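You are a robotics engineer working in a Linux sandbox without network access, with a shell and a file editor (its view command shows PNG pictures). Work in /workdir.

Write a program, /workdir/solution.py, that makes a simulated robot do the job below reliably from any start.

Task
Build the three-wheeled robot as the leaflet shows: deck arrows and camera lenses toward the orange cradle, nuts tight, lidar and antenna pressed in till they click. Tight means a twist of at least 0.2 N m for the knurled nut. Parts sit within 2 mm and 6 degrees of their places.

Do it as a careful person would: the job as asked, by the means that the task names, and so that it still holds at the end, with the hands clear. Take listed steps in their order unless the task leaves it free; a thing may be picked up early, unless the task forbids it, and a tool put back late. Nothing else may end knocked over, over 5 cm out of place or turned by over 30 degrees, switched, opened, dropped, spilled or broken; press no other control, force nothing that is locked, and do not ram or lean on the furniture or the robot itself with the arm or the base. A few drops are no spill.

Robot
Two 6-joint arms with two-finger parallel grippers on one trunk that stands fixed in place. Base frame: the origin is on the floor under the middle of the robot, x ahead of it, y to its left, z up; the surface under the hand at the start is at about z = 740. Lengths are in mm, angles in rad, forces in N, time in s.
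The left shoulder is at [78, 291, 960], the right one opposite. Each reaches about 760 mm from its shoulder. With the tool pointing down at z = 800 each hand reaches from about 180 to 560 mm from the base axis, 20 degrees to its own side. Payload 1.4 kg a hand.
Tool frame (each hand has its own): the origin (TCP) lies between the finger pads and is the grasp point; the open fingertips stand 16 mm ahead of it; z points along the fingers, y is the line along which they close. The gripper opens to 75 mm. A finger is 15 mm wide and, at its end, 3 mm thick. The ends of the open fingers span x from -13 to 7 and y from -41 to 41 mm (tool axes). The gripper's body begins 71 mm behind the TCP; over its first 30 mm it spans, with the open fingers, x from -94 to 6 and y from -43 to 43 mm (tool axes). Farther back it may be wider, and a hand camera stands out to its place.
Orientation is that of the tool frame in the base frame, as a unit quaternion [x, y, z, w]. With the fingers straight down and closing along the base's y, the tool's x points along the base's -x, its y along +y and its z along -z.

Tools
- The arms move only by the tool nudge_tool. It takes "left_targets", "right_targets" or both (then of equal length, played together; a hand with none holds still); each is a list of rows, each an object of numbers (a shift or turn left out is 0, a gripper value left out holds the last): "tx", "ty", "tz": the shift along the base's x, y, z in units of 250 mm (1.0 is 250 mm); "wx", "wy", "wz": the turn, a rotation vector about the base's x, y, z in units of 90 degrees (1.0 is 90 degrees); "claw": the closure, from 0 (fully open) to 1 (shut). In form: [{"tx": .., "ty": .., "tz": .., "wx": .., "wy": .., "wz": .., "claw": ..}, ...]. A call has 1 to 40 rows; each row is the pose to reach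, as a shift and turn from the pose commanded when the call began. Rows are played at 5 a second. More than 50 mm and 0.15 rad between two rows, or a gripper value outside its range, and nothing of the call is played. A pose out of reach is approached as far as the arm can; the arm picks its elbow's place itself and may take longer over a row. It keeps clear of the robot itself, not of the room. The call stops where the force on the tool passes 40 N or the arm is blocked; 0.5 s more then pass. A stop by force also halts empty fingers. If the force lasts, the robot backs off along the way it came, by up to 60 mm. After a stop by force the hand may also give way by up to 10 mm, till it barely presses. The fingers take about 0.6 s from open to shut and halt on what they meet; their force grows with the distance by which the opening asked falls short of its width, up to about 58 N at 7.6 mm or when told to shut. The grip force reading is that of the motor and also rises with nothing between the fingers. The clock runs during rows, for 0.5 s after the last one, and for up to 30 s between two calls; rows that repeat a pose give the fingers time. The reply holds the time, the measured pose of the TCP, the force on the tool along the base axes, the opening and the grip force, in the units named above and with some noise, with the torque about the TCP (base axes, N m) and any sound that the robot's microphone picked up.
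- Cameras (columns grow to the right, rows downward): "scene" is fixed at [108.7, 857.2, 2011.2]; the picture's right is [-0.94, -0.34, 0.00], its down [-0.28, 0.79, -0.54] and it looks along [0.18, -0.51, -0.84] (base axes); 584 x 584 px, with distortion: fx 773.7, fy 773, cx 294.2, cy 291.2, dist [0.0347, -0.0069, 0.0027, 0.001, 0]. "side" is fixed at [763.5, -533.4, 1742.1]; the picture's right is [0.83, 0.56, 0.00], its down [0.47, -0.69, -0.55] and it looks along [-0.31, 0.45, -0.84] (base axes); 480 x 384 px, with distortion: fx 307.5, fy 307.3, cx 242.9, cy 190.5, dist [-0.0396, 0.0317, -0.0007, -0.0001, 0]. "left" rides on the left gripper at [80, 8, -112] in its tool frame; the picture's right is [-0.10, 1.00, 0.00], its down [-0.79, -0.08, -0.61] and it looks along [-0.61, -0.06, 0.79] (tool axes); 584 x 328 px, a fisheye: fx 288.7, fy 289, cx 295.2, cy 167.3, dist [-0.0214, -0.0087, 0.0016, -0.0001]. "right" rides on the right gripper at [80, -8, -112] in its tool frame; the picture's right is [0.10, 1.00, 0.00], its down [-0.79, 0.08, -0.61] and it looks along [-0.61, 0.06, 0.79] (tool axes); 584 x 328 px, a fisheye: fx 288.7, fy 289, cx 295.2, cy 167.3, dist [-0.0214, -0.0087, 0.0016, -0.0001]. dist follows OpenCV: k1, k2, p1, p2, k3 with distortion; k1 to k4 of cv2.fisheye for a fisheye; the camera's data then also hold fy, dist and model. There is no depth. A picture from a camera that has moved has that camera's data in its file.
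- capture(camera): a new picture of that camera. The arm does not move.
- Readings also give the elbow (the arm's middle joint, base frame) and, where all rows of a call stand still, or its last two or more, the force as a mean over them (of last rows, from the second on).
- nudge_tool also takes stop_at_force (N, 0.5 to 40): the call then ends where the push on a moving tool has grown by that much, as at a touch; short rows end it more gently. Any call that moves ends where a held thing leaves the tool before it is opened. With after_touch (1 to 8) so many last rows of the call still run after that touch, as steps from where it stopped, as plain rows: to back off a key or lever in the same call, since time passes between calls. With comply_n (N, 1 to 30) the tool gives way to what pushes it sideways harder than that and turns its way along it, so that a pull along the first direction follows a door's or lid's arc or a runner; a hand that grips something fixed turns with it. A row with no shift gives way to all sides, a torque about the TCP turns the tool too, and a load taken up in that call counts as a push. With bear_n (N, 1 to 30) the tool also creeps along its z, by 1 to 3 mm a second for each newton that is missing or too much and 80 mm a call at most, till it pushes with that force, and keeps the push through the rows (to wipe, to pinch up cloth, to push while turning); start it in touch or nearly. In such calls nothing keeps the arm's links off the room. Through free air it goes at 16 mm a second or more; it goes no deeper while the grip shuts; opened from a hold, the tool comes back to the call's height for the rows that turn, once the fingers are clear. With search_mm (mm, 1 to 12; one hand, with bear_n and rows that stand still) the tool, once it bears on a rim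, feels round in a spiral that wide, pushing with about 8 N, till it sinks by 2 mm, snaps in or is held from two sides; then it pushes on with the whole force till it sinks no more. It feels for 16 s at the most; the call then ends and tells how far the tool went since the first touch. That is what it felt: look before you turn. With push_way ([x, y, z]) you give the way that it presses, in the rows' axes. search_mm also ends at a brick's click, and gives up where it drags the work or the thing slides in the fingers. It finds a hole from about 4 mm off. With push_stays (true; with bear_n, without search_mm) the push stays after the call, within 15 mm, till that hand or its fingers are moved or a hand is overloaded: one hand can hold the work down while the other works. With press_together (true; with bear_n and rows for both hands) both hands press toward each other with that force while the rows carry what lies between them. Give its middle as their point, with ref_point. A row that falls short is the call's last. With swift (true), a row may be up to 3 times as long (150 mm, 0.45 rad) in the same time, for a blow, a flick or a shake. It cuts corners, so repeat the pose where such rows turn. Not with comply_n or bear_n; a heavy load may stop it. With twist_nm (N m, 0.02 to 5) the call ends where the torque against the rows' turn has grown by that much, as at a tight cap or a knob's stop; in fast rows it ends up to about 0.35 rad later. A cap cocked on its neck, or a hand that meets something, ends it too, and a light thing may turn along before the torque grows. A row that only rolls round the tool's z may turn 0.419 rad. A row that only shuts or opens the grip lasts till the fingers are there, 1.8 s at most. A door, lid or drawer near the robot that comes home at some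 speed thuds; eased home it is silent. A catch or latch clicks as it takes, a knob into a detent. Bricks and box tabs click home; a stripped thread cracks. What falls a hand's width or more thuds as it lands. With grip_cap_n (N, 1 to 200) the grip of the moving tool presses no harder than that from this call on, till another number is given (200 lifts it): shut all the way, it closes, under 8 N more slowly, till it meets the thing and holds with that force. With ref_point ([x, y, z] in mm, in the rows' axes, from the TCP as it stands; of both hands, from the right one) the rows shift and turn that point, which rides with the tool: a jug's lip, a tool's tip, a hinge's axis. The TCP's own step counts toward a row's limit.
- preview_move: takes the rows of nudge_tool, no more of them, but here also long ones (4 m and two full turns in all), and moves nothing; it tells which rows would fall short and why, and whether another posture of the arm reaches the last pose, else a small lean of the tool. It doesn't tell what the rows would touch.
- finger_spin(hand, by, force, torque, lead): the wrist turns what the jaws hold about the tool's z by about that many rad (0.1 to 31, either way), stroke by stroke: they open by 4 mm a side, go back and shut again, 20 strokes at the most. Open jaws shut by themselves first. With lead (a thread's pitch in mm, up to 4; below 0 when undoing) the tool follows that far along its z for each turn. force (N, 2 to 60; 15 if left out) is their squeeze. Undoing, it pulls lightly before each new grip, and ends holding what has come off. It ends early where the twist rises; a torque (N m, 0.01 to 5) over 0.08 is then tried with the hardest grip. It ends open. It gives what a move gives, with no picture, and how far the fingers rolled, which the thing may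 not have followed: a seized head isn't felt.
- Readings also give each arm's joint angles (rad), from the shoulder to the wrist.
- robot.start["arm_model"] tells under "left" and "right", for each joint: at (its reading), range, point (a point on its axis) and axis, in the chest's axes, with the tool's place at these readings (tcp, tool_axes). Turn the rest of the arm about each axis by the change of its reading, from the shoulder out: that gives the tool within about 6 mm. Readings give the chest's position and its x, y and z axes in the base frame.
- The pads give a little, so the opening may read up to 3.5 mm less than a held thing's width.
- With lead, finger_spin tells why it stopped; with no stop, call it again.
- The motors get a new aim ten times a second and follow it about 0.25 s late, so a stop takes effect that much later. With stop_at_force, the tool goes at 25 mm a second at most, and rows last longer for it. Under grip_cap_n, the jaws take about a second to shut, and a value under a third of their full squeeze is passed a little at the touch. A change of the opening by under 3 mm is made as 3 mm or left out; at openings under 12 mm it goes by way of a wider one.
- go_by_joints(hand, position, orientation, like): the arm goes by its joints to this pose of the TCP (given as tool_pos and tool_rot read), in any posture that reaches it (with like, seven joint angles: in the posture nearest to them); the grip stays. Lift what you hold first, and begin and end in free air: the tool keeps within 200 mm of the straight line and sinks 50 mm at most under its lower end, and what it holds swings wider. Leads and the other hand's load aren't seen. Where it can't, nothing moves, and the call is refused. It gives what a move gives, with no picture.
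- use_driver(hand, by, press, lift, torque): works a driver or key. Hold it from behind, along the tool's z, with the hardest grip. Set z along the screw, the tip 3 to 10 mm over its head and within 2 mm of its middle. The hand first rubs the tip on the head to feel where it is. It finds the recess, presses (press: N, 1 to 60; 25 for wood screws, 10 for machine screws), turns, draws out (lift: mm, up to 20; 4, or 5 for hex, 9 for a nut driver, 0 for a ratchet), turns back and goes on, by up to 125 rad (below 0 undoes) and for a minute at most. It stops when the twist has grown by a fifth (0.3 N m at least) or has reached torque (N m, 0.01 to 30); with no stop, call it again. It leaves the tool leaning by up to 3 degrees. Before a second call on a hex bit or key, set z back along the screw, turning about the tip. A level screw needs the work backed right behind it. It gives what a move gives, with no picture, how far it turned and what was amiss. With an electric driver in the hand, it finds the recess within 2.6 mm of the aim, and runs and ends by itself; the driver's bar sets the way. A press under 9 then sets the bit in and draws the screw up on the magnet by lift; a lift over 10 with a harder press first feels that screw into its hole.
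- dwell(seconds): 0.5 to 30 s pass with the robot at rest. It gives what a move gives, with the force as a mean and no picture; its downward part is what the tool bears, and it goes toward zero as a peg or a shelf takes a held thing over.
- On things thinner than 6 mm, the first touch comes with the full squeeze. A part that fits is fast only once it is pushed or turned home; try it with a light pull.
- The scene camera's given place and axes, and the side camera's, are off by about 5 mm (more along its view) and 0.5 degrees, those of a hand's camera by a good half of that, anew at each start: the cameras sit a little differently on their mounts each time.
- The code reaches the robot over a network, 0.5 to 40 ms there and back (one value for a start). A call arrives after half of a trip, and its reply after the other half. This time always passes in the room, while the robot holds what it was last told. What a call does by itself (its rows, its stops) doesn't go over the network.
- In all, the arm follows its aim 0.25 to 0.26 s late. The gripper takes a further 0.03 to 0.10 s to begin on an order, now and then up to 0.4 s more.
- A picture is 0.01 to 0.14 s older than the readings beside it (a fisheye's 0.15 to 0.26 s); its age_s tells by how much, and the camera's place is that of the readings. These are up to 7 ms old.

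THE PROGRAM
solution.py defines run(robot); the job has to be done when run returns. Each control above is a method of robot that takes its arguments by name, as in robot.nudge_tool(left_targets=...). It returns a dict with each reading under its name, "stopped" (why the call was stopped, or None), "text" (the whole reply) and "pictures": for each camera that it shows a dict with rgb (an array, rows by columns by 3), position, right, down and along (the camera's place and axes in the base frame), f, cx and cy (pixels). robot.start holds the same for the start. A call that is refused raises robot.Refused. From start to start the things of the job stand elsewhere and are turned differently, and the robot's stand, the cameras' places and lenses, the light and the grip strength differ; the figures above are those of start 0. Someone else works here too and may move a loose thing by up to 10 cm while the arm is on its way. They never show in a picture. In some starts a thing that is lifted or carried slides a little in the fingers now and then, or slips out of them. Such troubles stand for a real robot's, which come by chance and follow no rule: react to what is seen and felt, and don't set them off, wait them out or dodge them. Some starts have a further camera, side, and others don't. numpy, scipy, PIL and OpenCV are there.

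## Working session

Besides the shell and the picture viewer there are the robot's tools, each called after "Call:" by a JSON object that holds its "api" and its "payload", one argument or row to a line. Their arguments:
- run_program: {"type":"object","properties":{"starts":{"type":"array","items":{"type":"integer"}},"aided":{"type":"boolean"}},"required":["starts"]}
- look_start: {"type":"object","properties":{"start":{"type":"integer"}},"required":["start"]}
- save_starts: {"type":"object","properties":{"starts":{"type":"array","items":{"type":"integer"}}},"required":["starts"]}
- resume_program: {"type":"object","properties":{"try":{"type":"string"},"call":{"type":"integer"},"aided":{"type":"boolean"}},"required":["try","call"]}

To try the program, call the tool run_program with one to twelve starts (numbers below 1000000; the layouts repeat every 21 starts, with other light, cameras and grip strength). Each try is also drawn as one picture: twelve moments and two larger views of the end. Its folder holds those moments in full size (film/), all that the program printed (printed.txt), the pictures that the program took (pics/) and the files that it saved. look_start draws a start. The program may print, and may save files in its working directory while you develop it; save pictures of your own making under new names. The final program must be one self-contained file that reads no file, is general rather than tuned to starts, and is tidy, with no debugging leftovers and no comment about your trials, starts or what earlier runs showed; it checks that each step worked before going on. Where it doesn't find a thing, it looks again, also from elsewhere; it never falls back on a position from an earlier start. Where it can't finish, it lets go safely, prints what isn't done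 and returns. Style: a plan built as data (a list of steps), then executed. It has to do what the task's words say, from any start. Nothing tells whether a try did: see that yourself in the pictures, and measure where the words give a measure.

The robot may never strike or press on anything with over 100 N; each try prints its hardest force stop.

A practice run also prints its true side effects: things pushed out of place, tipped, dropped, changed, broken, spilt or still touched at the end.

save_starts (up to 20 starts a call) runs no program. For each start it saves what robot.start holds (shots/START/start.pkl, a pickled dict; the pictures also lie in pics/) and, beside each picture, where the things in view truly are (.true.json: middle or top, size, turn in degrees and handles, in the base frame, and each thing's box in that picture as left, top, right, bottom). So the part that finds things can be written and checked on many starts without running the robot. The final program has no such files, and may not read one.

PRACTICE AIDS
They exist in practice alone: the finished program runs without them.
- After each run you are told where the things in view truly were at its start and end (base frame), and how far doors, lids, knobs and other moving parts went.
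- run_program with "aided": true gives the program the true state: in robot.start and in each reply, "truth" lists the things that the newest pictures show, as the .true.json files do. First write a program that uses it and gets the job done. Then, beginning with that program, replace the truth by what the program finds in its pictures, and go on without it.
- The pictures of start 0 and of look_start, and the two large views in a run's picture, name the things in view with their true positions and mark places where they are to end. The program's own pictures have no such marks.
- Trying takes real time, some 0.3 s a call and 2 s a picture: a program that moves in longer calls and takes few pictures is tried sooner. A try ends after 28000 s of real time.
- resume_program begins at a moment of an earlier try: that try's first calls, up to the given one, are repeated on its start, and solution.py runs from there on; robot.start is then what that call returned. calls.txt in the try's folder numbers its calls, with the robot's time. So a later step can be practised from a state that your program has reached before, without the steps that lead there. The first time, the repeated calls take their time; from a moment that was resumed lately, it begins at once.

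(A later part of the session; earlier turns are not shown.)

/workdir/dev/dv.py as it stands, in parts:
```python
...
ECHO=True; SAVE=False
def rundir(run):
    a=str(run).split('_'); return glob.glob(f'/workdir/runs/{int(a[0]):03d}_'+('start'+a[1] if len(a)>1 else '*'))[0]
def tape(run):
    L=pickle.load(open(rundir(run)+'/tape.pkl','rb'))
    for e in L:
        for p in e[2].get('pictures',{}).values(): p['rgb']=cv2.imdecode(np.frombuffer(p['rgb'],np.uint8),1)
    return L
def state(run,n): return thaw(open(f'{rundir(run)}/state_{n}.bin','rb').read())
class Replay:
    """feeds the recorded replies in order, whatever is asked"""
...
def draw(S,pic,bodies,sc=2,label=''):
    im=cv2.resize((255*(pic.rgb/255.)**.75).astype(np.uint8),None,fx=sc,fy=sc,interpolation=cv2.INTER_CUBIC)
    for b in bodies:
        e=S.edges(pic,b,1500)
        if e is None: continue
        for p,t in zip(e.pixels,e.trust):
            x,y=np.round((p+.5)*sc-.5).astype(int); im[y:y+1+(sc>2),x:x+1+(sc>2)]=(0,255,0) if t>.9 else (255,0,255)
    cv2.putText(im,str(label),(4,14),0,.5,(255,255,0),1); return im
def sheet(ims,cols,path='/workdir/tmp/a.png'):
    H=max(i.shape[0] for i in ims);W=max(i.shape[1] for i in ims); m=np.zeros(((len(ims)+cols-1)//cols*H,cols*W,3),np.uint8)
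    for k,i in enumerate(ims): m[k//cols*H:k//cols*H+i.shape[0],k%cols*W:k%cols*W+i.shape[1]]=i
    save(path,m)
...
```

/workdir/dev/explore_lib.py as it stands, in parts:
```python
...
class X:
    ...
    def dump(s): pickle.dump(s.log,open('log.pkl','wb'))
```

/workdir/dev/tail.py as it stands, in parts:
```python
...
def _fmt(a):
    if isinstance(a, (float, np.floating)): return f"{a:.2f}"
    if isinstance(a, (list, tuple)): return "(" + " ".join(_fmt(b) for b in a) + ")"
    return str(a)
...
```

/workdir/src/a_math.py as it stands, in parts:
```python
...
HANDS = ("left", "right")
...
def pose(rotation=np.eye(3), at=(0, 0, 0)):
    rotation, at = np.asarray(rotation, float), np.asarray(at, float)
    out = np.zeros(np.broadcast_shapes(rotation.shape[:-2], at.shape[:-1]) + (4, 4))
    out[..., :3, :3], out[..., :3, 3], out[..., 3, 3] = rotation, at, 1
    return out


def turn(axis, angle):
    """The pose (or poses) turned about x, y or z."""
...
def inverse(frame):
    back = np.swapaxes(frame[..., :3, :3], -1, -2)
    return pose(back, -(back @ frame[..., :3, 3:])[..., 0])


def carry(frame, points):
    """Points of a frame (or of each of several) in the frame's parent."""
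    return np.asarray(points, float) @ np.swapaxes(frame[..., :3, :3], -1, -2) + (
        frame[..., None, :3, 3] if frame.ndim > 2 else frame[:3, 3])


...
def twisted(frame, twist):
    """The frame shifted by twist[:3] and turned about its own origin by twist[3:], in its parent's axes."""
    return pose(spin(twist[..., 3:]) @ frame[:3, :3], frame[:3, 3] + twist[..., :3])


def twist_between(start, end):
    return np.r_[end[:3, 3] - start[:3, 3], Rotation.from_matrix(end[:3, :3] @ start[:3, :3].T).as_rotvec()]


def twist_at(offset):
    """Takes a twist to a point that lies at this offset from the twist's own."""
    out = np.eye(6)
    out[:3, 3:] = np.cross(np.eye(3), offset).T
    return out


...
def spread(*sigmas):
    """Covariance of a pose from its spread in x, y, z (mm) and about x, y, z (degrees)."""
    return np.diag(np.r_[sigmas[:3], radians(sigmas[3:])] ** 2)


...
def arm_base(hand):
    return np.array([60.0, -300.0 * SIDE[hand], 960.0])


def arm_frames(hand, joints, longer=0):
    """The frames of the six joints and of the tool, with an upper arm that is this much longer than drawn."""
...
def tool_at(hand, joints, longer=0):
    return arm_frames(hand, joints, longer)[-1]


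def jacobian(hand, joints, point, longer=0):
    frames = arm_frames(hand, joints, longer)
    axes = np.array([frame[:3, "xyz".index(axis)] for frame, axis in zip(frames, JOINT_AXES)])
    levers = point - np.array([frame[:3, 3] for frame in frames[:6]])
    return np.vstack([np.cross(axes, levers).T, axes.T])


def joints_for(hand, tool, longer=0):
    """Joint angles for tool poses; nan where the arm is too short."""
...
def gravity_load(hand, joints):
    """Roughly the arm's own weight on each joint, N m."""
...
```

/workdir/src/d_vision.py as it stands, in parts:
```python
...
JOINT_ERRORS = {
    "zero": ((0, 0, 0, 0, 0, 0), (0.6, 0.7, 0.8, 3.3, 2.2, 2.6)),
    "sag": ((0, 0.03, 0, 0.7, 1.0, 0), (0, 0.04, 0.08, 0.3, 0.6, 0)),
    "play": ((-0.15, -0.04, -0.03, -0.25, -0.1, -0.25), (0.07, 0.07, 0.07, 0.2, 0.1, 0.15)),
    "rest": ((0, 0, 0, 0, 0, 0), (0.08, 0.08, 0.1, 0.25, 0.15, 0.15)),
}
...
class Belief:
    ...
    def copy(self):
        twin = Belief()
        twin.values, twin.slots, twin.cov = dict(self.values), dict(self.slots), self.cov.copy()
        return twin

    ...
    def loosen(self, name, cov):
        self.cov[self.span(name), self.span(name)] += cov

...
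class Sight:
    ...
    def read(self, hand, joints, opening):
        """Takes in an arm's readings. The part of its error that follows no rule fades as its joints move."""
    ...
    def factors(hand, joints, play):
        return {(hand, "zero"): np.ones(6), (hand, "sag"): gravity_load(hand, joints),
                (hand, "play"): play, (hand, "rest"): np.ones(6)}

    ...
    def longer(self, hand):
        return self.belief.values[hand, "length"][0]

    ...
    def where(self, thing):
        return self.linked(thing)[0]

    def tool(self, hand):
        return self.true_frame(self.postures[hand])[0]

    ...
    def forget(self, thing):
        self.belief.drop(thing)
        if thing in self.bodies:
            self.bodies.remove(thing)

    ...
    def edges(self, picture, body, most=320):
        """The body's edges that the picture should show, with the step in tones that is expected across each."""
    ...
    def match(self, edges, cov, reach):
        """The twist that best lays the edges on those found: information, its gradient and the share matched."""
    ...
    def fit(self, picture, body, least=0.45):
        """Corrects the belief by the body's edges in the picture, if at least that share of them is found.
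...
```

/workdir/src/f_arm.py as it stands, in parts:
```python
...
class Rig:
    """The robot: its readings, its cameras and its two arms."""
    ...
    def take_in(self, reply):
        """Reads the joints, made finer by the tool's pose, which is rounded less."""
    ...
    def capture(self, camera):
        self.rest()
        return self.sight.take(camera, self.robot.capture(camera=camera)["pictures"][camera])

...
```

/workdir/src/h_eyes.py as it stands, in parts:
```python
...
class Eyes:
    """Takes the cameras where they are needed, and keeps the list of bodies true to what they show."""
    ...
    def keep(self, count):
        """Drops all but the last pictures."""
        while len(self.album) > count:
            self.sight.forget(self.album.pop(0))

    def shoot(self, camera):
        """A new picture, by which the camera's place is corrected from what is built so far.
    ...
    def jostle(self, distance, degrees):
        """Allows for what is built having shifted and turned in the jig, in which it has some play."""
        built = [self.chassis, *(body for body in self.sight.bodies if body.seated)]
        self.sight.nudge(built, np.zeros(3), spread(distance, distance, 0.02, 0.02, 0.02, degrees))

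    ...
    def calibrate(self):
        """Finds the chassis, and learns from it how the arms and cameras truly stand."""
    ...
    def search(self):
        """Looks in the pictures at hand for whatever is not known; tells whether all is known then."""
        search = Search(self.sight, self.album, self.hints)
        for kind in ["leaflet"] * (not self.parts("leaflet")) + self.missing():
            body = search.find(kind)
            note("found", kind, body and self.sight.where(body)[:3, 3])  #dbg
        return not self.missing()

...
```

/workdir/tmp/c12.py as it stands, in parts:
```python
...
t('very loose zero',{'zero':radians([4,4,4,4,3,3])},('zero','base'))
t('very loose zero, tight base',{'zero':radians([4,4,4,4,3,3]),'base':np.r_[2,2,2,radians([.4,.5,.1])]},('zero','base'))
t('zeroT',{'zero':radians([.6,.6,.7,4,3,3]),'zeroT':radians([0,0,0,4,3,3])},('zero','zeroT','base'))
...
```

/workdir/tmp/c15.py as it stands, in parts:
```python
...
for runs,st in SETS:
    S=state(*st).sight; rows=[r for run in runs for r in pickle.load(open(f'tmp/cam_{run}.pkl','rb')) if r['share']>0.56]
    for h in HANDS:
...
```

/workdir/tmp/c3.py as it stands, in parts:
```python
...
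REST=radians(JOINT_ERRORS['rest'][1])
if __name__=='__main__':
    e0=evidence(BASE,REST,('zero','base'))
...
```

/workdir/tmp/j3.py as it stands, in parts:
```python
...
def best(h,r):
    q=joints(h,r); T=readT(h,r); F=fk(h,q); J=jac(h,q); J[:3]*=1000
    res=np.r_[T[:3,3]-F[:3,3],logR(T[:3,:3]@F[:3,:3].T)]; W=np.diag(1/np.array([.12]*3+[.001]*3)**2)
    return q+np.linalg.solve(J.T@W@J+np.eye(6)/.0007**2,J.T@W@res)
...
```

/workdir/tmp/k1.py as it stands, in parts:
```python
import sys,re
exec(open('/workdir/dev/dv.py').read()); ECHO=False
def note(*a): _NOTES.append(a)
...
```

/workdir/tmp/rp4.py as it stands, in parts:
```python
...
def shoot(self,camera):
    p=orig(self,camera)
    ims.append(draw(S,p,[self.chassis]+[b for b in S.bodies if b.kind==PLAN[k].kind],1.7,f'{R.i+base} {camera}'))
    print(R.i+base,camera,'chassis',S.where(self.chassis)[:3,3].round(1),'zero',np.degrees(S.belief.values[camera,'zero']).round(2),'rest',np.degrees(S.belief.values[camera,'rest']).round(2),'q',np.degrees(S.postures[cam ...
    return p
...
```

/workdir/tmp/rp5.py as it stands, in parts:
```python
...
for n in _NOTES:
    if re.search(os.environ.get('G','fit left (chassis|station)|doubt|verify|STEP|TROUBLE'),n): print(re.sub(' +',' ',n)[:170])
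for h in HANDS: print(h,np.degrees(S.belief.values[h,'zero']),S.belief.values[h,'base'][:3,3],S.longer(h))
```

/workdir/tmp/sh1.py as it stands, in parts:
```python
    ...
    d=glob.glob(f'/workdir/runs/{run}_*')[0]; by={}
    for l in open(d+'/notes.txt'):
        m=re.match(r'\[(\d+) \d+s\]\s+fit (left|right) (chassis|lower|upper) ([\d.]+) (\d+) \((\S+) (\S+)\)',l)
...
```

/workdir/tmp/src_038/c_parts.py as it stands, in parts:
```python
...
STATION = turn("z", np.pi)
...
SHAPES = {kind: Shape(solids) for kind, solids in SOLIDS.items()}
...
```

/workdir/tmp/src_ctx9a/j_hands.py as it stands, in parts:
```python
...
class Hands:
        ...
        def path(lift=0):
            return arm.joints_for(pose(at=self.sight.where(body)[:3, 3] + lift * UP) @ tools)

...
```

```bash
cd /workdir && cat > tmp/rp6.py <<'E'
"""free feed: calibrate anew on RUN, then shoot on all pictures of the tape(s)"""
import sys,re
exec(open('/workdir/dev/dv.py').read()); ECHO=False
L=eval(sys.argv[1]); stop=int(sys.argv[2]); st=eval(sys.argv[3])
R=Replay(L); E=Eyes(Rig(R)); S=E.sight
def note(*a): _NOTES.append(f'[{R.i}] '+' '.join(_fmt(b) for b in a))
R.stop=7
try: E.calibrate()
except (Replay.End,AssertionError): pass
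R.i=6; E.rig.rest=lambda:None
while R.i<min(stop,len(L)-1):
    n,kw,r,_=L[R.i+1]; R.stop=10**6
    if n=='capture':
        p=E.shoot(kw['camera'])
        if R.i<27:
            for f in S.fingers[p.camera][:2]: S.fit(p,f)
        if R.i==25: S.station=S.where(E.chassis)@STATION; E.chassis.kind,E.chassis.shape='chassis',SHAPES['chassis']
        if R.i>60: E.jostle(.2,.3); E.keep(1)
    else:
        R.i+=1
        if 'refused' not in r: E.rig.take_in(r)
for n in _NOTES:
    if re.search(os.environ.get('G','fit left (chassis|station)|doubt'),n): print(re.sub(' +',' ',n)[:150])
for h in HANDS: print(h,np.degrees(S.belief.values[h,'zero']),S.belief.values[h,'base'][:3,3],S.longer(h))
E
time OMP_NUM_THREADS=1 python tmp/rp6.py "tape('037')[:61]+tape('038')[1:]" 280 0
```

```text
[6] fit left station 0.77 320 (2.17 7075.55) moved [-17.81 31.07 -33.2 3.02 4.81 0.1 ] sd [34.26 31.36 21.52 2.77 3.23 3.49]
[9] fit left station 0.84 320 (3.73 16654.38) moved [ 2.5 -5.96 8.21 -0.11 0.03 -0.27] sd [3.71 5.46 4.98 0.53 0.64 0.46]
[12] fit left station 0.80 320 (3.45 15103.57) moved [-3.01 -2.5 2.34 -0.37 0.09 -0.07] sd [4.06 2.88 1.65 0.41 0.57 0.29]
[15] fit left station 0.74 320 (2.00 15133.61) moved [ 2.09 2.64 -0.36 0.08 -0.23 0.2 ] sd [2.89 2.16 2.17 0.35 0.48 0.25]
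[28] fit left chassis 0.71 114 (1.95 1946.51) moved [-0.61 0.22 0.47 -0.11 0.1 0.12] sd [3.35 2.06 2.14 0.27 0.42 0.23]
[40] fit left chassis 0.78 48 (2.19 556.46) moved [-10.86 -1.22 -0.4 -0.08 1.3 -0.15] sd [3.15 2.12 1.61 0.28 0.44 0.26]
[63] fit left chassis 0.82 320 (1.88 7759.19) moved [ 2.71 2.32 -0.34 -0.11 -0.04 0.18] sd [2.47 1.68 1.85 0.27 0.37 0.21]
[66] fit left chassis 0.83 320 (1.86 7261.66) moved [-0.57 -0.03 0.36 -0.09 0.01 -0.09] sd [1.57 1.05 0.96 0.16 0.23 0.36]
[72] fit left chassis 0.80 320 (1.96 7715.75) moved [ 3.79 -0.02 1.85 -0.03 -0.79 -0.16] sd [2.14 1.27 1.48 0.21 0.36 0.36]
[91] fit left chassis 0.74 320 (1.71 4462.41) moved [-1.38 -1.69 0.88 -0.21 0.08 0.14] sd [2.37 1.88 1.81 0.28 0.33 0.72]
[94] fit left chassis 0.74 320 (1.55 4101.40) moved [ 0.68 0.18 0.85 -0.02 -0.12 0.12] sd [1.41 1.14 0.95 0.18 0.25 0.37]
[100] fit left chassis 0.75 320 (1.77 4478.11) moved [ 1.95 0.93 0.13 0.19 -0.38 -0.14] sd [2.07 1.4 1.19 0.21 0.32 0.38]
[103] fit left chassis 0.41 287 (0.23 19229.47) moved [ 7.11 1.08 0.34 -0.11 -0.43 0.23] sd [1.97 1.72 1.29 0.26 0.32 0.41]
[103] fit left chassis 0.40 287 (0.22 19212.77) moved [ 7.44 1.2 -0.17 -0.06 -0.35 0.16] sd [6.82 5.48 3.61 0.83 1.03 1.49]
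[103] doubt left 0.30 (0.44) [22491.55] (0.44 0.37)
[103] fit left chassis 0.41 289 (0.23 19158.49) moved [ 7.51 1.09 -0.32 -0.18 -0.22 0.14] sd [17.57 14.01 9.05 2.12 2.62 3.85]
[103] doubt left 0.80 (0.44) [22491.55] (0.44 0.37 0.35)
[107] fit left chassis 0.46 315 (0.21 20445.65) moved [ 3.15 -2.41 0.62 -0.21 -0.35 -0.2 ] sd [1.96 1.71 1.26 0.26 0.33 0.51]
[107] fit left chassis 0.12 227 (0.36 17372.40) moved [12.76 0.75 5.77 -0.07 -1.63 -0.38] sd [6.79 5.41 3.44 0.82 1.03 1.52]
[107] doubt left 0.30 (0.44) [21328.75] (0.46 0.37)
[107] fit left chassis 0.22 242 (0.13 16405.58) moved [10.52 -7.57 19.87 -2.12 -2.96 -0.27] sd [16.99 13.34 8.18 2.09 2.64 3.87]
[107] doubt left 0.80 (0.44) [21328.75] (0.46 0.37 0.35)
[117] fit left chassis 0.59 320 (1.97 21589.12) moved [ 4.9 -0.06 0.18 -0.2 -0.45 0.22] sd [1.75 1.36 1.26 0.23 0.31 0.42]
[121] fit left chassis 0.62 320 (0.62 3875.17) moved [-5.16 -1.85 0.02 -0.19 0.45 -0.1 ] sd [2.13 1.59 1.58 0.25 0.33 0.41]
[124] fit left chassis 0.64 320 (0.48 3722.07) moved [ 0.87 0.5 0.01 0.02 -0.06 0.19] sd [0.97 1.22 0.95 0.19 0.21 0.38]
[131] fit left chassis 0.61 320 (0.49 4051.84) moved [ 2.43 1.77 -1.22 0.27 -0.37 0.03] sd [1.75 1.35 1.24 0.21 0.3 0.39]
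[135] fit left chassis 0.58 320 (0.04 19301.96) moved [ 2.3 5.29 0.52 0.26 -0.11 0.39] sd [1.89 1.86 1.46 0.28 0.29 0.42]
[142] fit left chassis 0.61 320 (0.78 19097.99) moved [ 0.82 -1.87 1.21 -0.15 -0.18 -0.23] sd [1.55 1.5 1.24 0.25 0.27 0.36]
[146] doubt right 0.30 (0.53) [7090.06] (0.52 0.46)
[146] doubt right 0.80 (0.44) [7090.06] (0.52 0.46 0.35)
[169] fit left chassis 0.59 320 (-0.85 31682.61) moved [-6.47 -0.79 1.27 0.08 0.46 -0.16] sd [2.01 1.37 1.16 0.23 0.36 0.42]
[183] fit left chassis 0.53 320 (-1.33 31687.27) moved [-0.18 0.04 -0.07 0.08 -0.13 -0.09] sd [0.73 0.55 0.47 0.15 0.18 0.37]
[183] fit left chassis 0.57 320 (-1.23 31611.81) moved [-0.01 0.19 -0.08 0.23 -0.4 -0.07] sd [6.91 4.37 3.23 0.66 1.19 1.41]
[183] doubt left 0.30 (0.57) [31846.88] (0.53 0.49)
[183] fit left chassis 0.55 320 (-1.22 31591.19) moved [ 0.12 0.15 -0.12 0.21 -0.52 -0.06] sd [18.35 11.57 8.52 1.71 3.15 3.64]
[183] doubt left 0.80 (0.55) [31846.88] (0.53 0.49 0.46)
[199] fit left chassis 0.60 320 (0.90 29926.16) moved [-2.39 -3.68 0.56 -0.1 -0.04 0.27] sd [1.78 1.49 1.1 0.27 0.35 0.64]
[203] fit left chassis 0.66 320 (1.18 28692.29) moved [-1.79 -2.63 0.22 -0.12 0.07 -0.48] sd [1.17 0.87 0.68 0.21 0.25 0.4 ]
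[204] doubt right 0.30 (0.47) [13719.84] (0.48 0.40)
[204] doubt right 0.80 (0.44) [13719.84] (0.48 0.40 0.35)
[215] fit left chassis 0.67 320 (-0.03 15620.47) moved [ 1.69 -0.2 1.15 -0.02 -0.28 0.05] sd [1.75 1.26 1.07 0.22 0.32 0.41]
[216] doubt right 0.30 (0.44) [13858.31] (0.44 0.37)
[216] doubt right 0.80 (0.44) [13858.31] (0.44 0.37 0.35)
[219] fit left chassis 0.43 320 (0.53 11831.38) moved [ 0.21 -0.23 2.67 -0.18 -0.24 -0.14] sd [2.02 1.48 1.96 0.2 0.36 0.52]
[219] fit left chassis 0.41 320 (0.56 11704.41) moved [ 0.73 -0.68 2.39 -0.18 -0.18 -0.28] sd [6.58 5.13 6.08 0.67 1.23 1.45]
[219] doubt left 0.30 (0.44) [11866.28] (0.44 0.37)
[219] fit left chassis 0.30 320 (0.35 10790.34) moved [11.69 -2.92 -0.95 -1.41 1.11 4.4 ] sd [16.87 13.45 15.96 1.72 3.15 3.66]
[219] doubt left 0.80 (0.44) [11866.28] (0.44 0.37 0.35)
[222] fit left chassis 0.47 320 (0.79 10016.75) moved [ 2.15 1.54 3.04 -0.17 -0.31 0.1 ] sd [1.98 1.47 2.02 0.21 0.36 0.6 ]
[222] fit left chassis 0.40 320 (0.80 9912.90) moved [ 3.67 0.44 2.96 -0.32 -0.34 0.13] sd [6.39 5.04 6.06 0.67 1.24 1.48]
[222] doubt left 0.30 (0.44) [10410.25] (0.47 0.37)
[222] fit left chassis 0.41 320 (0.17 9075.30) moved [-1.72 2.27 1.07 1.14 0.62 -1.84] sd [16.15 12.73 15.25 1.69 3.19 3.66]
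[222] doubt left 0.80 (0.44) [10410.25] (0.47 0.37 0.35)
[230] fit left chassis 0.50 320 (0.00 13352.82) moved [ 0.24 -0.77 1.69 -0.1 -0.22 -0.09] sd [1.73 1.2 1.69 0.2 0.34 0.39]
[230] fit left chassis 0.44 320 (-0.08 13432.55) moved [-0.46 -0.5 2.19 -0.27 -0.13 -0.15] sd [6.56 5. 5.75 0.67 1.23 1.4 ]
[230] doubt left 0.30 (0.44) [13373.61] (0.50 0.37)
[230] fit left chassis 0.30 320 (-0.13 11248.31) moved [18.35 -3.49 -3.33 -0.61 0.02 8.33] sd [17.19 13.4 15.63 1.73 3.18 3.61]
[230] doubt left 0.80 (0.44) [13373.61] (0.50 0.37 0.35)
[233] fit left chassis 0.54 206 (-0.60 2237.53) moved [ 2.66 0.51 0.25 -0.01 -0.26 0.51] sd [2.19 1.34 1.19 0.2 0.35 0.39]
[237] fit left chassis 0.62 191 (0.04 2398.39) moved [ 1.59 0.97 -0.58 0.11 -0.05 0.64] sd [1.85 1.04 1.15 0.17 0.31 0.44]
[255] fit left chassis 0.62 180 (-0.03 1790.04) moved [ 0.67 -0.23 -0.61 0.05 -0.07 0.18] sd [2.09 1.28 1.17 0.18 0.33 0.54]
[260] fit left chassis 0.17 320 (0.74 31151.45) moved [ 0.35 -0.52 -0.32 -0.05 -0.1 0.19] sd [1.78 1.18 1.05 0.2 0.32 0.55]
[260] fit left chassis 0.15 320 (1.14 26384.98) moved [-13.53 -9.61 -4.36 -0.17 1.6 -4.06] sd [7.14 4.72 3.43 0.71 1.12 1.52]
[260] doubt left 0.30 (0.44) [31659.24] (0.44 0.37)
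[260] fit left chassis 0.08 320 (1.23 24916.27) moved [ -2.25 -8.8 -14.26 0.83 0.76 -13.09] sd [18.79 12.37 9. 1.83 2.89 3.82]
[260] doubt left 0.80 (0.44) [31659.24] (0.44 0.37 0.35)
[263] fit left chassis 0.20 320 (1.81 23928.41) moved [-0.42 -1. 0.47 -0.07 -0.02 -1.29] sd [1.86 1.23 1.08 0.21 0.32 0.63]
[263] fit left chassis 0.38 320 (2.47 22206.20) moved [-4.6 -2.93 -2.39 0.08 0.29 -1.09] sd [7.28 4.73 3.51 0.7 1.15 1.54]
[263] doubt left 0.30 (0.44) [23952.45] (0.44 0.37)
[263] fit left chassis 0.32 320 (2.50 21712.06) moved [-3.13 -3.24 -5.41 0.59 -0.26 -0.17] sd [19. 12.29 9. 1.8 2.97 3.79]
[263] doubt left 0.80 (0.44) [23952.45] (0.44 0.37 0.35)
[267] doubt right 0.30 (0.44) [14327.56] (0.44 0.37)
[267] doubt right 0.80 (0.44) [14327.56] (0.44 0.37 0.35)
[271] fit left chassis 0.55 320 (1.90 22323.91) moved [-2.13 0.75 0.43 0.15 0.17 -0.65] sd [2.04 1.81 1.08 0.25 0.29 0.76]
[274] fit left chassis 0.37 320 (0.94 22024.54) moved [ 1.59 0.91 1.02 -0.11 -0.25 1.05] sd [1.48 1.69 1.16 0.29 0.28 0.4 ]
[274] fit left chassis 0.39 320 (1.16 21531.61) moved [ 6. -0.71 -0.01 -0.23 -0.28 -0.11] sd [5.99 6.1 3.75 1. 0.95 1.43]
[274] doubt left 0.30 (0.44) [21963.68] (0.44 0.37)
[274] fit left chassis 0.31 320 (1.57 20388.21) moved [13.76 -2.23 -6.66 0.08 0.15 -1.09] sd [15.74 16.02 9.78 2.58 2.43 3.69]
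[274] doubt left 0.80 (0.44) [21963.68] (0.44 0.37 0.35)
left [ 0.08 -1.1   2.22 -7.99  0.22  1.32] [ 38.75 301.23 961.08] 7.187864643486801
right [-0.35  0.22  0.14  0.11 -1.83  2.9 ] [  66.29 -302.44  960.07] -0.8513827121845046
real	0m14.318s
user	0m13.881s
sys	0m0.439s
```

```bash
cd /workdir && cat > tmp/rp7.py <<'E'
"""rp7.py RUN checkpoint stop: free feed from a state, shoot on all pictures"""
import sys,re
exec(open('/workdir/dev/dv.py').read()); ECHO=False
run,cp,stop=sys.argv[1],int(sys.argv[2]),int(sys.argv[3])
base=int(re.match(r'\[(\d+)',open(rundir(run)+'/notes.txt').read())[1]); base=base if base>20 else 0
L=tape(run)
for seed in range(int(os.environ.get('S',1))):
  R=Replay(L,cp-base); E=state(run,cp); E.rig.robot=R; S=E.sight; E.rig.rest=lambda:None; S.random=np.random.default_rng(seed); ims=[]
  def note(*a): _NOTES.append(f'[{R.i+base}] '+' '.join(_fmt(b) for b in a))
  while R.i<min(stop-base,len(L)-1):
    n,kw,r,_=L[R.i+1]; R.stop=10**6
    if n=='capture':
        p=E.shoot(kw['camera']); ims.append(draw(S,p,[E.chassis],1.5,f'{R.i+base}')); E.keep(1)
    else:
        R.i+=1
        if 'refused' not in r: E.rig.take_in(r)
for n in _NOTES:
    if re.search(os.environ.get('G','fit left (chassis|station)|doubt'),n): print(re.sub(' +',' ',n)[:150])
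for h in HANDS: print(h,np.degrees(S.belief.values[h,'zero']),S.belief.values[h,'base'][:3,3],S.longer(h))
sheet(ims[-6:],2)
E
time S=3 G='^\[2[5-7].*(fit left chassis|doubt)' OMP_NUM_THREADS=1 python tmp/rp7.py 038 216 280
```

```text
[255] fit left chassis 0.72 158 (0.67 1712.06) moved [ 2.3 -0.6 -1.03 0.08 -0.36 -0.01] sd [1.99 1.19 1.2 0.17 0.32 0.19]
[260] fit left chassis 0.17 320 (3.24 24364.52) moved [-0.33 0.49 -0.18 0.07 0.08 -0.02] sd [1.7 1.06 1.04 0.18 0.3 0.19]
[260] fit left chassis 0.31 320 (4.23 22446.28) moved [-13.01 -6.44 -3.19 -0.08 0.74 -2.11] sd [7.08 4.66 3.39 0.71 1.12 1.43]
[260] doubt left 0.30 (0.44) [24372.21] (0.44 0.37)
[260] fit left chassis 0.15 320 (4.47 20333.70) moved [-9.9 -8.06 -7.32 -1.38 1.46 6.39] sd [18.65 12.3 8.59 1.83 2.88 3.79]
[260] doubt left 0.80 (0.44) [24372.21] (0.44 0.37 0.35)
[263] fit left chassis 0.16 320 (3.06 18820.57) moved [-3.28 0.5 -0.9 0.08 0.48 -0.12] sd [1.77 1.07 1.05 0.18 0.31 0.19]
[263] fit left chassis 0.50 320 (4.60 17640.85) moved [-10.54 -3.31 -1.83 -0.16 1.28 -0.25] sd [7.25 4.68 3.5 0.69 1.15 1.41]
[263] doubt left 0.30 (0.50) [18824.55] (0.44 0.43)
[263] fit left chassis 0.50 320 (4.33 17445.17) moved [-8.5 -1.81 -5.59 0.61 0.32 -0.05] sd [18.86 12.2 8.99 1.79 2.97 3.74]
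[263] doubt left 0.80 (0.50) [18824.55] (0.44 0.43 0.40)
[271] fit left chassis 0.76 320 (4.59 16392.29) moved [-6.08 0.68 -1.2 0.2 0.74 -0.15] sd [1.88 1.65 1.08 0.23 0.27 0.19]
[274] fit left chassis 0.67 320 (3.95 12960.33) moved [ 2.04 1.08 -2.08 -0.08 0.09 0.04] sd [1.33 1.56 1.11 0.26 0.25 0.18]
[255] fit left chassis 0.71 157 (0.67 1749.12) moved [ 2.31 -0.67 -0.87 0.05 -0.37 -0.02] sd [1.99 1.19 1.2 0.17 0.32 0.19]
[260] fit left chassis 0.17 320 (3.23 23939.94) moved [-1.31 0.05 -0.61 0.05 0.23 -0.04] sd [1.71 1.06 1.04 0.18 0.3 0.19]
[260] fit left chassis 0.21 320 (4.72 20493.12) moved [-13.65 -5.88 -7.57 0.12 2.43 3.54] sd [7.14 4.69 3.41 0.7 1.12 1.43]
[260] doubt left 0.30 (0.44) [24383.06] (0.44 0.37)
[260] fit left chassis 0.23 320 (4.59 18855.70) moved [-12.51 -7.64 -11.36 1.69 -0.99 5.35] sd [18.54 12.14 8.67 1.82 2.91 3.78]
[260] doubt left 0.80 (0.44) [24383.06] (0.44 0.37 0.35)
[263] fit left chassis 0.16 320 (2.98 18826.24) moved [-1.43 1.45 -0.63 0.18 0.2 -0.08] sd [1.77 1.07 1.05 0.18 0.31 0.19]
[263] fit left chassis 0.80 317 (4.82 17192.04) moved [-12.23 -4.61 0.34 0.02 0.26 -0.59] sd [7.21 4.66 3.49 0.69 1.15 1.42]
[263] doubt left 0.30 (0.80) [18831.64] (0.44 0.72)
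[271] fit left chassis 0.77 320 (4.51 16240.80) moved [ 6.15 3.42 -0.66 0.26 -0.55 0.45] sd [2.6 2.42 1.52 0.37 0.43 0.27]
[274] fit left chassis 0.43 320 (2.96 14307.34) moved [ 0.25 2.31 0.94 -0.16 -0.4 0.28] sd [1.5 1.81 1.37 0.33 0.34 0.21]
[274] fit left chassis 0.72 320 (4.13 12877.34) moved [ 9.5 2.26 -4.01 -0.7 0.08 0.34] sd [6. 6.19 3.84 1.02 0.96 1.39]
[274] doubt left 0.30 (0.72) [13705.49] (0.44 0.65)
[255] fit left chassis 0.72 156 (0.69 1710.28) moved [ 2.24 -0.62 -1.26 0.08 -0.34 0. ] sd [1.99 1.19 1.2 0.17 0.32 0.19]
[260] fit left chassis 0.17 320 (3.24 24338.73) moved [-0.19 0.53 -0.22 0.09 0.07 -0.01] sd [1.7 1.06 1.04 0.18 0.3 0.19]
[260] fit left chassis 0.23 320 (4.48 22804.44) moved [-7.95 -2.08 -4.67 0.16 1.22 3.29] sd [7.08 4.66 3.38 0.7 1.12 1.43]
[260] doubt left 0.30 (0.44) [24367.27] (0.44 0.37)
[260] fit left chassis 0.21 320 (4.59 20898.64) moved [-8.15 -5.25 -6.37 1.34 -1.19 4.24] sd [18.38 12.07 8.64 1.82 2.91 3.78]
[260] doubt left 0.80 (0.44) [24367.27] (0.44 0.37 0.35)
[263] fit left chassis 0.16 320 (2.97 18802.48) moved [-1.29 1.52 -0.69 0.18 0.19 -0.07] sd [1.77 1.07 1.05 0.18 0.31 0.19]
[263] fit left chassis 0.59 320 (4.67 17601.41) moved [-11.9 -4.47 0.18 -0.8 1.35 -0.51] sd [7.26 4.69 3.48 0.69 1.14 1.42]
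[263] doubt left 0.30 (0.59) [18821.96] (0.44 0.52)
[263] fit left chassis 0.49 320 (4.47 17465.92) moved [-9.56 -2.28 -3.12 1.03 1.65 0.37] sd [18.77 12.15 9.05 1.79 2.98 3.74]
[263] doubt left 0.80 (0.49) [18821.96] (0.44 0.52 0.40)
[271] fit left chassis 0.78 320 (4.53 16396.29) moved [ 6.38 2.3 2.86 0.3 -1.06 0.42] sd [2.61 2.51 1.66 0.42 0.47 0.3 ]
[274] fit left chassis 0.62 320 (3.89 12970.50) moved [ 6.27 0.73 0.32 -0.11 0.06 0.13] sd [1.51 1.85 1.44 0.34 0.34 0.21]
left [-0.21 -1.37  1.53 -9.13 -0.57  0.85] [ 43.21 302.38 969.91] -0.552791455525424
right [-0.4   0.11 -0.02  0.35 -1.75  3.02] [  68.82 -302.85  956.99] 0.687817863559467
real	0m10.460s
user	0m10.043s
sys	0m0.431s
```

```bash
cd /workdir && cat > tmp/c17.py <<'E'
import sys,re
exec(open('/workdir/dev/dv.py').read()); ECHO=False
run,cp,stop='038',216,275
base=60
L=tape(run); R=Replay(L,cp-base); E=state(run,cp); E.rig.robot=R; S=E.sight; E.rig.rest=lambda:None; ims=[]
def note(*a): pass
ch=E.chassis; C=S.where(ch); rows=[]
while R.i<min(stop-base,len(L)-1):
    n,kw,r,_=L[R.i+1]; R.stop=10**6
    if n=='capture':
        p=E.rig.capture(kw['camera']); prior=S.belief; best=(0,None)
        if p.camera=='left':
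          for k in range(14):
            S.belief=prior.copy(); off=np.array([(k%7)*2.5,(k%7)*0.9,(k//7)*-2.])
            S.belief.values['left','base']=pose(at=off)@S.belief.values['left','base']; S.belief.loosen(('left','base'),spread(1,1,1,0,0,0))
            sh=S.fit(p,ch,0.3) or 0
            if sh>best[0]: best=(sh,S.belief)
          if best[1]:
            S.belief=best[1]; T=C@inverse(S.where(ch))@S.where(p); h='left'; q=p.posture.joints
            nom=inverse(tool_at(h,q))@p.read_pose; tool=T@inverse(S.belief.values[h,'mount'])@inverse(nom)
            A=turn('z',q[0])[:3,:3]; F=arm_frames(h,q); Er=tool@inverse(F[-1]); e=lambda p:(carry(Er,p)-p); tw=twist_between(F[-1],tool)
            print(R.i+base,round(best[0],2),np.degrees(q).round(),'pitch',np.degrees(q[1:4].sum()).round(),'tcp',(tw[:3]@A).round(1),'j4',(e(F[3][:3,3])@A).round(1),'at',((F[3][:3,3]-arm_base(h))@A).round(),'rot',np.degrees(tw[3:]@A).round(1),'dq',np.degrees(joints_for(h,tool)-q).round(1))
            ims.append(draw(S,p,[ch],1.5,f'{R.i+base}'))
        S.belief=prior; S.forget(p)
    else:
        R.i+=1
        if 'refused' not in r: E.rig.take_in(r)
sheet(ims[-4:],2)
E
OMP_NUM_THREADS=1 python tmp/c17.py
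```

```text
219 0.75 [-17.  25. 133.  -5.  42.  42.] pitch 152.0 tcp [ 0.  -4.5 13.6] j4 [-24.2  -7.8   4.9] at [280.  -0.  38.] rot [ 1.  -6.9 -0.1] dq [-1.3 -4.6  6.  -8.6 -1.5 -0.6]
222 0.79 [-17.  28. 132.  -8.  43.  44.] pitch 152.0 tcp [-0.3 -6.3 13.1] j4 [-24.1  -9.4   4.5] at [283.  -0.  23.] rot [ 1.  -6.9 -0.3] dq [-1.6 -4.3  6.1 -9.2 -1.6 -0.8]
230 0.82 [-16.  25. 129.   2.  45.  49.] pitch 156.0 tcp [ 1.  -4.8 11.7] j4 [-24.6  -7.4   3.5] at [293.   0.  44.] rot [ 0.8 -7.2 -0.1] dq [-1.2 -4.5  6.3 -9.6 -1.3 -0.8]
233 0.76 [-17.  42.  76.  19.  21.  16.] pitch 137.0 tcp [ 1.5 -2.1 15.7] j4 [-20.1  -3.3   0.6] at [442.   0. 131.] rot [ 1.  -6.6 -0.9] dq [-0.4 -4.5  7.5 -9.2 -0.3  1.2]
237 0.75 [-16.  39.  85.   9.  21.  17.] pitch 133.0 tcp [-2.5 -6.4 17.4] j4 [-22.2  -6.3   0.8] at [421.  -0. 119.] rot [ 0.8 -6.5 -1. ] dq [-0.8 -4.7  7.5 -9.  -0.4  0.9]
255 0.76 [-17.  41.  77.  19.  21.  17.] pitch 137.0 tcp [ 0.9 -3.8 15.6] j4 [-20.3  -5.    0.7] at [437.   0. 138.] rot [ 1.  -6.5 -1. ] dq [-0.6 -4.6  7.4 -9.  -0.5  1.1]
260 0.7 [-10.  57.  58.  49.  18. -57.] pitch 164.0 tcp [10.6  4.3  3.1] j4 [-13.5   1.8  -1.5] at [488.  -0.  97.] rot [ 0.8 -6.5 -0.4] dq [ 0.3 -3.7  7.2 -9.8 -0.5  0.9]
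263 0.78 [ -7.  60.  48.  57.  25. -56.] pitch 165.0 tcp [12.7  5.3  0.9] j4 [-10.9   2.1  -2.2] at [500.  -0. 110.] rot [ 0.9 -6.6 -0. ] dq [ 0.4 -3.6  7.3 -9.9 -0.7  0.7]
271 0.79 [-32.  50.  48.  62. -18.  65.] pitch 160.0 tcp [11.9 -5.3  6. ] j4 [-9.  -5.3 -1. ] at [473.   0. 196.] rot [ 0.2 -5.5 -0.6] dq [-0.6 -3.2  6.  -8.3 -0.2  0. ]
274 0.71 [-46.  56.  58.  63. -34.   5.] pitch 176.0 tcp [  8.4 -13.8  -0.9] j4 [-13.6 -14.    0.8] at [487.  -0. 105.] rot [-0.  -5.5 -0.8] dq [-1.7 -3.7  6.8 -8.  -0.2 -1. ]
```

```bash
cd /workdir && cat > tmp/c18.py <<'E'
"""nonlinear refit of camera-vs-chassis observations"""
import sys,re
exec(open('/workdir/dev/dv.py').read()); ECHO=False
def note(*a): pass
# extra observations of 038 with brute-force starts
if not os.path.exists('tmp/cam_038b.pkl'):
  run,cp,stop,base='038',216,275,60
  L=tape(run); R=Replay(L,cp-base); E=state(run,cp); E.rig.robot=R; S=E.sight; E.rig.rest=lambda:None
  ch=E.chassis; C=S.where(ch); out=[]; WIDE=spread(10,10,15,3,3,3)
  while R.i<min(stop-base,len(L)-1):
    n,kw,r,_=L[R.i+1]; R.stop=10**6
    if n=='capture':
        p=E.rig.capture(kw['camera']); prior=S.belief; best=(0,None)
        for k in range(14 if p.camera=='left' else 1):
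            S.belief=prior.copy(); off=np.array([(k%7)*2.5,(k%7)*0.9,(k//7)*-2.])
            S.belief.values[p.camera,'base']=pose(at=off)@S.belief.values[p.camera,'base']; S.belief.loosen((p.camera,'base'),spread(1,1,1,0,0,0))
            sh=S.fit(p,ch,0.3) or 0
            if sh>best[0]: best=(sh,S.belief)
        if best[0]>.55:
            S.belief=best[1]
            for it in range(4):
                e=S.edges(p,ch,600); S.search(p,e,4); I,g,sh=S.match(e,WIDE,4)
                S.belief.values[ch]=twisted(S.belief.values[ch],np.linalg.solve(I+np.linalg.inv(WIDE),g))
            out.append(dict(call=R.i+base,hand=p.camera,q=p.posture.joints,play=p.posture.factors[p.camera,'play'],read=p.read_pose,T=C@inverse(S.where(ch))@S.where(p),cov=np.linalg.inv(I+np.linalg.inv(WIDE)),C=C,share=sh))
        S.belief=prior; S.forget(p)
    else:
        R.i+=1
        if 'refused' not in r: E.rig.take_in(r)
  pickle.dump(out,open('tmp/cam_038b.pkl','wb'))
from scipy.optimize import least_squares
def rows(run,lo,hi,off=0): return [dict(r,t=r['call']+off) for r in pickle.load(open(f'tmp/cam_{run}.pkl','rb')) if r['share']>0.56 and lo<=r['call']<=hi]
SETS={'037':rows('037',0,60)+rows('038',0,216)+rows('038b',0,999),'035':rows('035',0,999),'027':rows('027',0,999),'029':rows('029',0,999),'031':rows('031',0,61)+rows('034',0,999)}
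REST=radians(JOINT_ERRORS['rest'][1])
def solve(obs,P,show=False):
    kept=[]
    for r in obs:
        if all(k['hand']!=r['hand'] or abs(r['q']-k['q']).max()>radians(7) for k in kept): kept.append(r)
    obs=kept; C0=obs[0]['C']; marks=[61,110,160,210,260,320]
    roots=dict(zero=P['zero'],sag=np.diag(radians(P['sag'])),play=np.diag(radians(JOINT_ERRORS['play'][1])),base=np.diag(np.r_[P['base'][:3],radians(P['base'][3:])]),mount=np.diag(np.r_[1.8,1.8,3.5,radians([.25]*3)]),len=np.diag([P['len'],0,0,0,0,0]))
    n=6*len(roots)
    pre=[]
    for r in obs:
        h,q=r['hand'],r['q']; Tr=C0@inverse(r['C'])@r['T']
        J=jacobian(h,q,Tr[:3,3]); Jc=twist_at(Tr[:3,3]-C0[:3,3])
        N=Jc@(r['cov']+spread(.3,.3,.1,.03,.03,.2))@Jc.T+(J*REST**2)@J.T
        pre.append((h,q,gravity_load(h,q),r['play'],inverse(tool_at(h,q))@r['read'],Tr,np.linalg.inv(np.linalg.cholesky(N)),r['t']))
    def unpack(x): return {h:{k:roots[k]@x[i*n+6*j:i*n+6*j+6] for j,k in enumerate(roots)} for i,h in enumerate(HANDS)}
    def res(x,parts=False):
        V=unpack(x); g=x[2*n:].reshape(-1,3); out=[]
        for h,q,load,play,nom,Tr,W,t in pre:
            v=V[h]; err=v['zero']+(radians(P['sagm'])+v['sag'])*load+(radians(JOINT_ERRORS['play'][0])+v['play'])*play
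            stand=twisted(pose(at=arm_base(h))@turn('y',radians(P['tilt'])),v['base'])@pose(at=-arm_base(h))
            cam=stand@tool_at(h,q+err,v['len'][0])@nom@twisted(np.eye(4),v['mount'])
            c=g[0]*(20,20,.05)+sum((g[1+k]*(1.5,1.5,.02) for k,m in enumerate(marks) if t>m),np.zeros(3))
            T=twisted(C0,np.r_[c[:2],0,0,0,c[2]])@inverse(C0)@Tr
            out.append(W@twist_between(cam,T))
        return out if parts else np.r_[np.concatenate(out),x]
    s=least_squares(res,np.zeros(2*n+3+3*len(marks)),method='lm',max_nfev=1500,xtol=1e-4,ftol=1e-4)
    ev=-s.cost-.5*np.linalg.slogdet(s.jac.T@s.jac)[1]
    if show:
        V=unpack(s.x); print('   chi2/n',round(2*s.cost/6/len(obs),2),'n',len(obs))
        for h in HANDS: print('     ',h,'zero',np.degrees(V[h]['zero']).round(1),'sag',(np.degrees(V[h]['sag'])+P['sagm']).round(2),'base',(V[h]['base']*np.repeat([1,57.3],3)).round(1),'len',V[h]['len'][0].round(1))
    return ev
D=lambda *a:np.diag(radians(a))
NOW=dict(zero=D(.6,.7,.8,3.3,2.2,2.6),sag=JOINT_ERRORS['sag'][1],sagm=np.array(JOINT_ERRORS['sag'][0]),base=np.array([11,9,3.5,.4,.5,.1]),len=2.5,tilt=-.85)
if __name__=='__main__':
  for label,P in (('now',NOW),('loose zero, tight base',{**NOW,'zero':D(1.5,3,5,5,2.2,2.6),'base':np.array([2,2,2,.4,.8,.1]),'len':0,'sag':(0,.1,.15,.4,.6,0)})):
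    print(label)
    for k in sys.argv[1].split(','): print('  ',k,round(solve(SETS[k],P,True),1))
E
time OMP_NUM_THREADS=1 python tmp/c18.py 037,031,035,027,029
```

```text
now
   chi2/n 2.01 n 30
      left zero [-0.2 -0.2  1.3 -7.6 -0.3  0.9] sag [0.   0.02 0.11 0.37 0.95 0.  ] base [-16.    3.3  -3.   -0.    0.3  -0. ] len 7.4
      right zero [-0.3  0.5 -0.1  0.  -1.8  2.7] sag [0.   0.04 0.06 0.72 0.71 0.  ] base [14.7 -3.1  1.  -0.2 -0.  -0. ] len -3.1
   037 -284.1
   chi2/n 0.46 n 33
      left zero [-0.5  0.5  0.3 -1.7 -0.2  0.9] sag [0.   0.05 0.02 0.47 0.75 0.  ] base [-8.3 -0.   1.   0.  -0.3 -0. ] len -0.8
      right zero [ 0.1  0.8 -0.5  4.2  2.2 -0.5] sag [ 0.    0.05 -0.01  0.24  1.26  0.  ] base [ 9.   1.  -0.8  0.   0.   0. ] len -1.9
   031 -148.8
   chi2/n 0.4 n 22
      left zero [-0.2  0.3 -0.2 -0.7 -0.5  3. ] sag [ 0.    0.04 -0.01  0.57  1.04  0.  ] base [ 0.2 -0.5 -1.6 -0.   0.  -0. ] len -0.3
      right zero [ 0.3  0.5 -0.2 -1.6  1.1  2.8] sag [ 0.    0.03 -0.01  0.54  1.14  0.  ] base [-2.1  0.7  0.2 -0.1 -0.   0. ] len -0.3
   035 -118.7
   chi2/n 0.38 n 25
      left zero [-0.3  0.3  0.  -0.9 -0.6  2.4] sag [0.   0.05 0.02 0.54 1.04 0.  ] base [ 2.1 -1.  -0.9  0.1 -0.1 -0. ] len 0.1
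      right zero [ 0.4 -0.   0.3 -1.8  1.2  2.7] sag [0.   0.05 0.01 0.56 1.06 0.  ] base [-2.3  1.2 -0.9  0.1 -0.   0. ] len -0.3
   027 -123.4
   chi2/n 0.55 n 15
      left zero [ 0.   0.6  0.3  0.2  1.2 -0.8] sag [ 0.    0.03 -0.    0.54  0.82  0.  ] base [2.1 3.8 2.7 0.2 0.1 0. ] len 1.3
      right zero [ 0.1  0.5  0.1 -0.1  0.5  2.2] sag [0.   0.04 0.02 0.54 0.97 0.  ] base [-1.6 -3.5 -0.4 -0.2 -0.4  0. ] len -1.3
   029 -100.6
loose zero, tight base
   chi2/n 2.29 n 30
      left zero [-2.1 -1.2  2.  -7.8 -0.3  0.8] sag [ 0.    0.12 -0.01  0.37  0.86  0.  ] base [-1.   3.   1.3 -0.1  0.5 -0. ] len 0.0
      right zero [-2.3  1.9 -1.1 -0.1 -1.8  2.6] sag [ 0.   -0.03  0.19  0.81  0.58  0.  ] base [ 0.9 -2.8  0.7 -0.1 -0.3 -0. ] len 0.0
   037 -315.9
   chi2/n 0.44 n 33
      left zero [-1.9  0.6  0.3 -1.6 -0.2  0.9] sag [0.   0.04 0.03 0.42 0.82 0.  ] base [-0.6  0.4  0.3 -0.  -0.4 -0. ] len 0.0
      right zero [-1.3  1.5 -1.   4.3  2.2 -0.5] sag [0.   0.02 0.04 0.13 1.26 0.  ] base [ 0.6 -0.3 -1.   0.1 -0.  -0. ] len 0.0
   031 -154.2
   chi2/n 0.39 n 22
      left zero [-0.   0.6 -0.3 -0.7 -0.5  3. ] sag [ 0.    0.03 -0.    0.52  1.04  0.  ] base [ 0.  -0.2 -1.  -0.   0.  -0. ] len 0.0
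      right zero [ 0.5  1.  -0.4 -1.6  1.1  2.8] sag [ 0.    0.   -0.    0.49  1.15  0.  ] base [-0.1  0.2  0.3 -0.1 -0.2  0. ] len 0.0
   035 -124.2
   chi2/n 0.37 n 25
      left zero [-0.   0.5 -0.1 -0.9 -0.6  2.4] sag [0.   0.05 0.04 0.48 1.04 0.  ] base [ 0.2 -0.8 -0.3  0.  -0.2 -0. ] len 0.0
      right zero [ 0.8 -0.1  0.5 -1.9  1.2  2.8] sag [0.   0.06 0.01 0.52 1.09 0.  ] base [-0.2  0.8 -0.8  0.1 -0.   0. ] len 0.0
   027 -129.2
   chi2/n 0.59 n 15
      left zero [ 0.6  0.7  0.3  0.5  1.2 -0.7] sag [ 0.    0.04 -0.08  0.51  0.82  0.  ] base [ 0.2  2.2  1.7  0.  -0.   0. ] len 0.0
      right zero [ 0.2  1.   0.1 -0.2  0.6  2. ] sag [0.   0.02 0.03 0.44 1.1  0.  ] base [-0.2 -2.2 -0.7  0.1 -0.5  0. ] len 0.0
   029 -108.5
real	0m32.696s
user	0m32.410s
sys	0m0.108s
```

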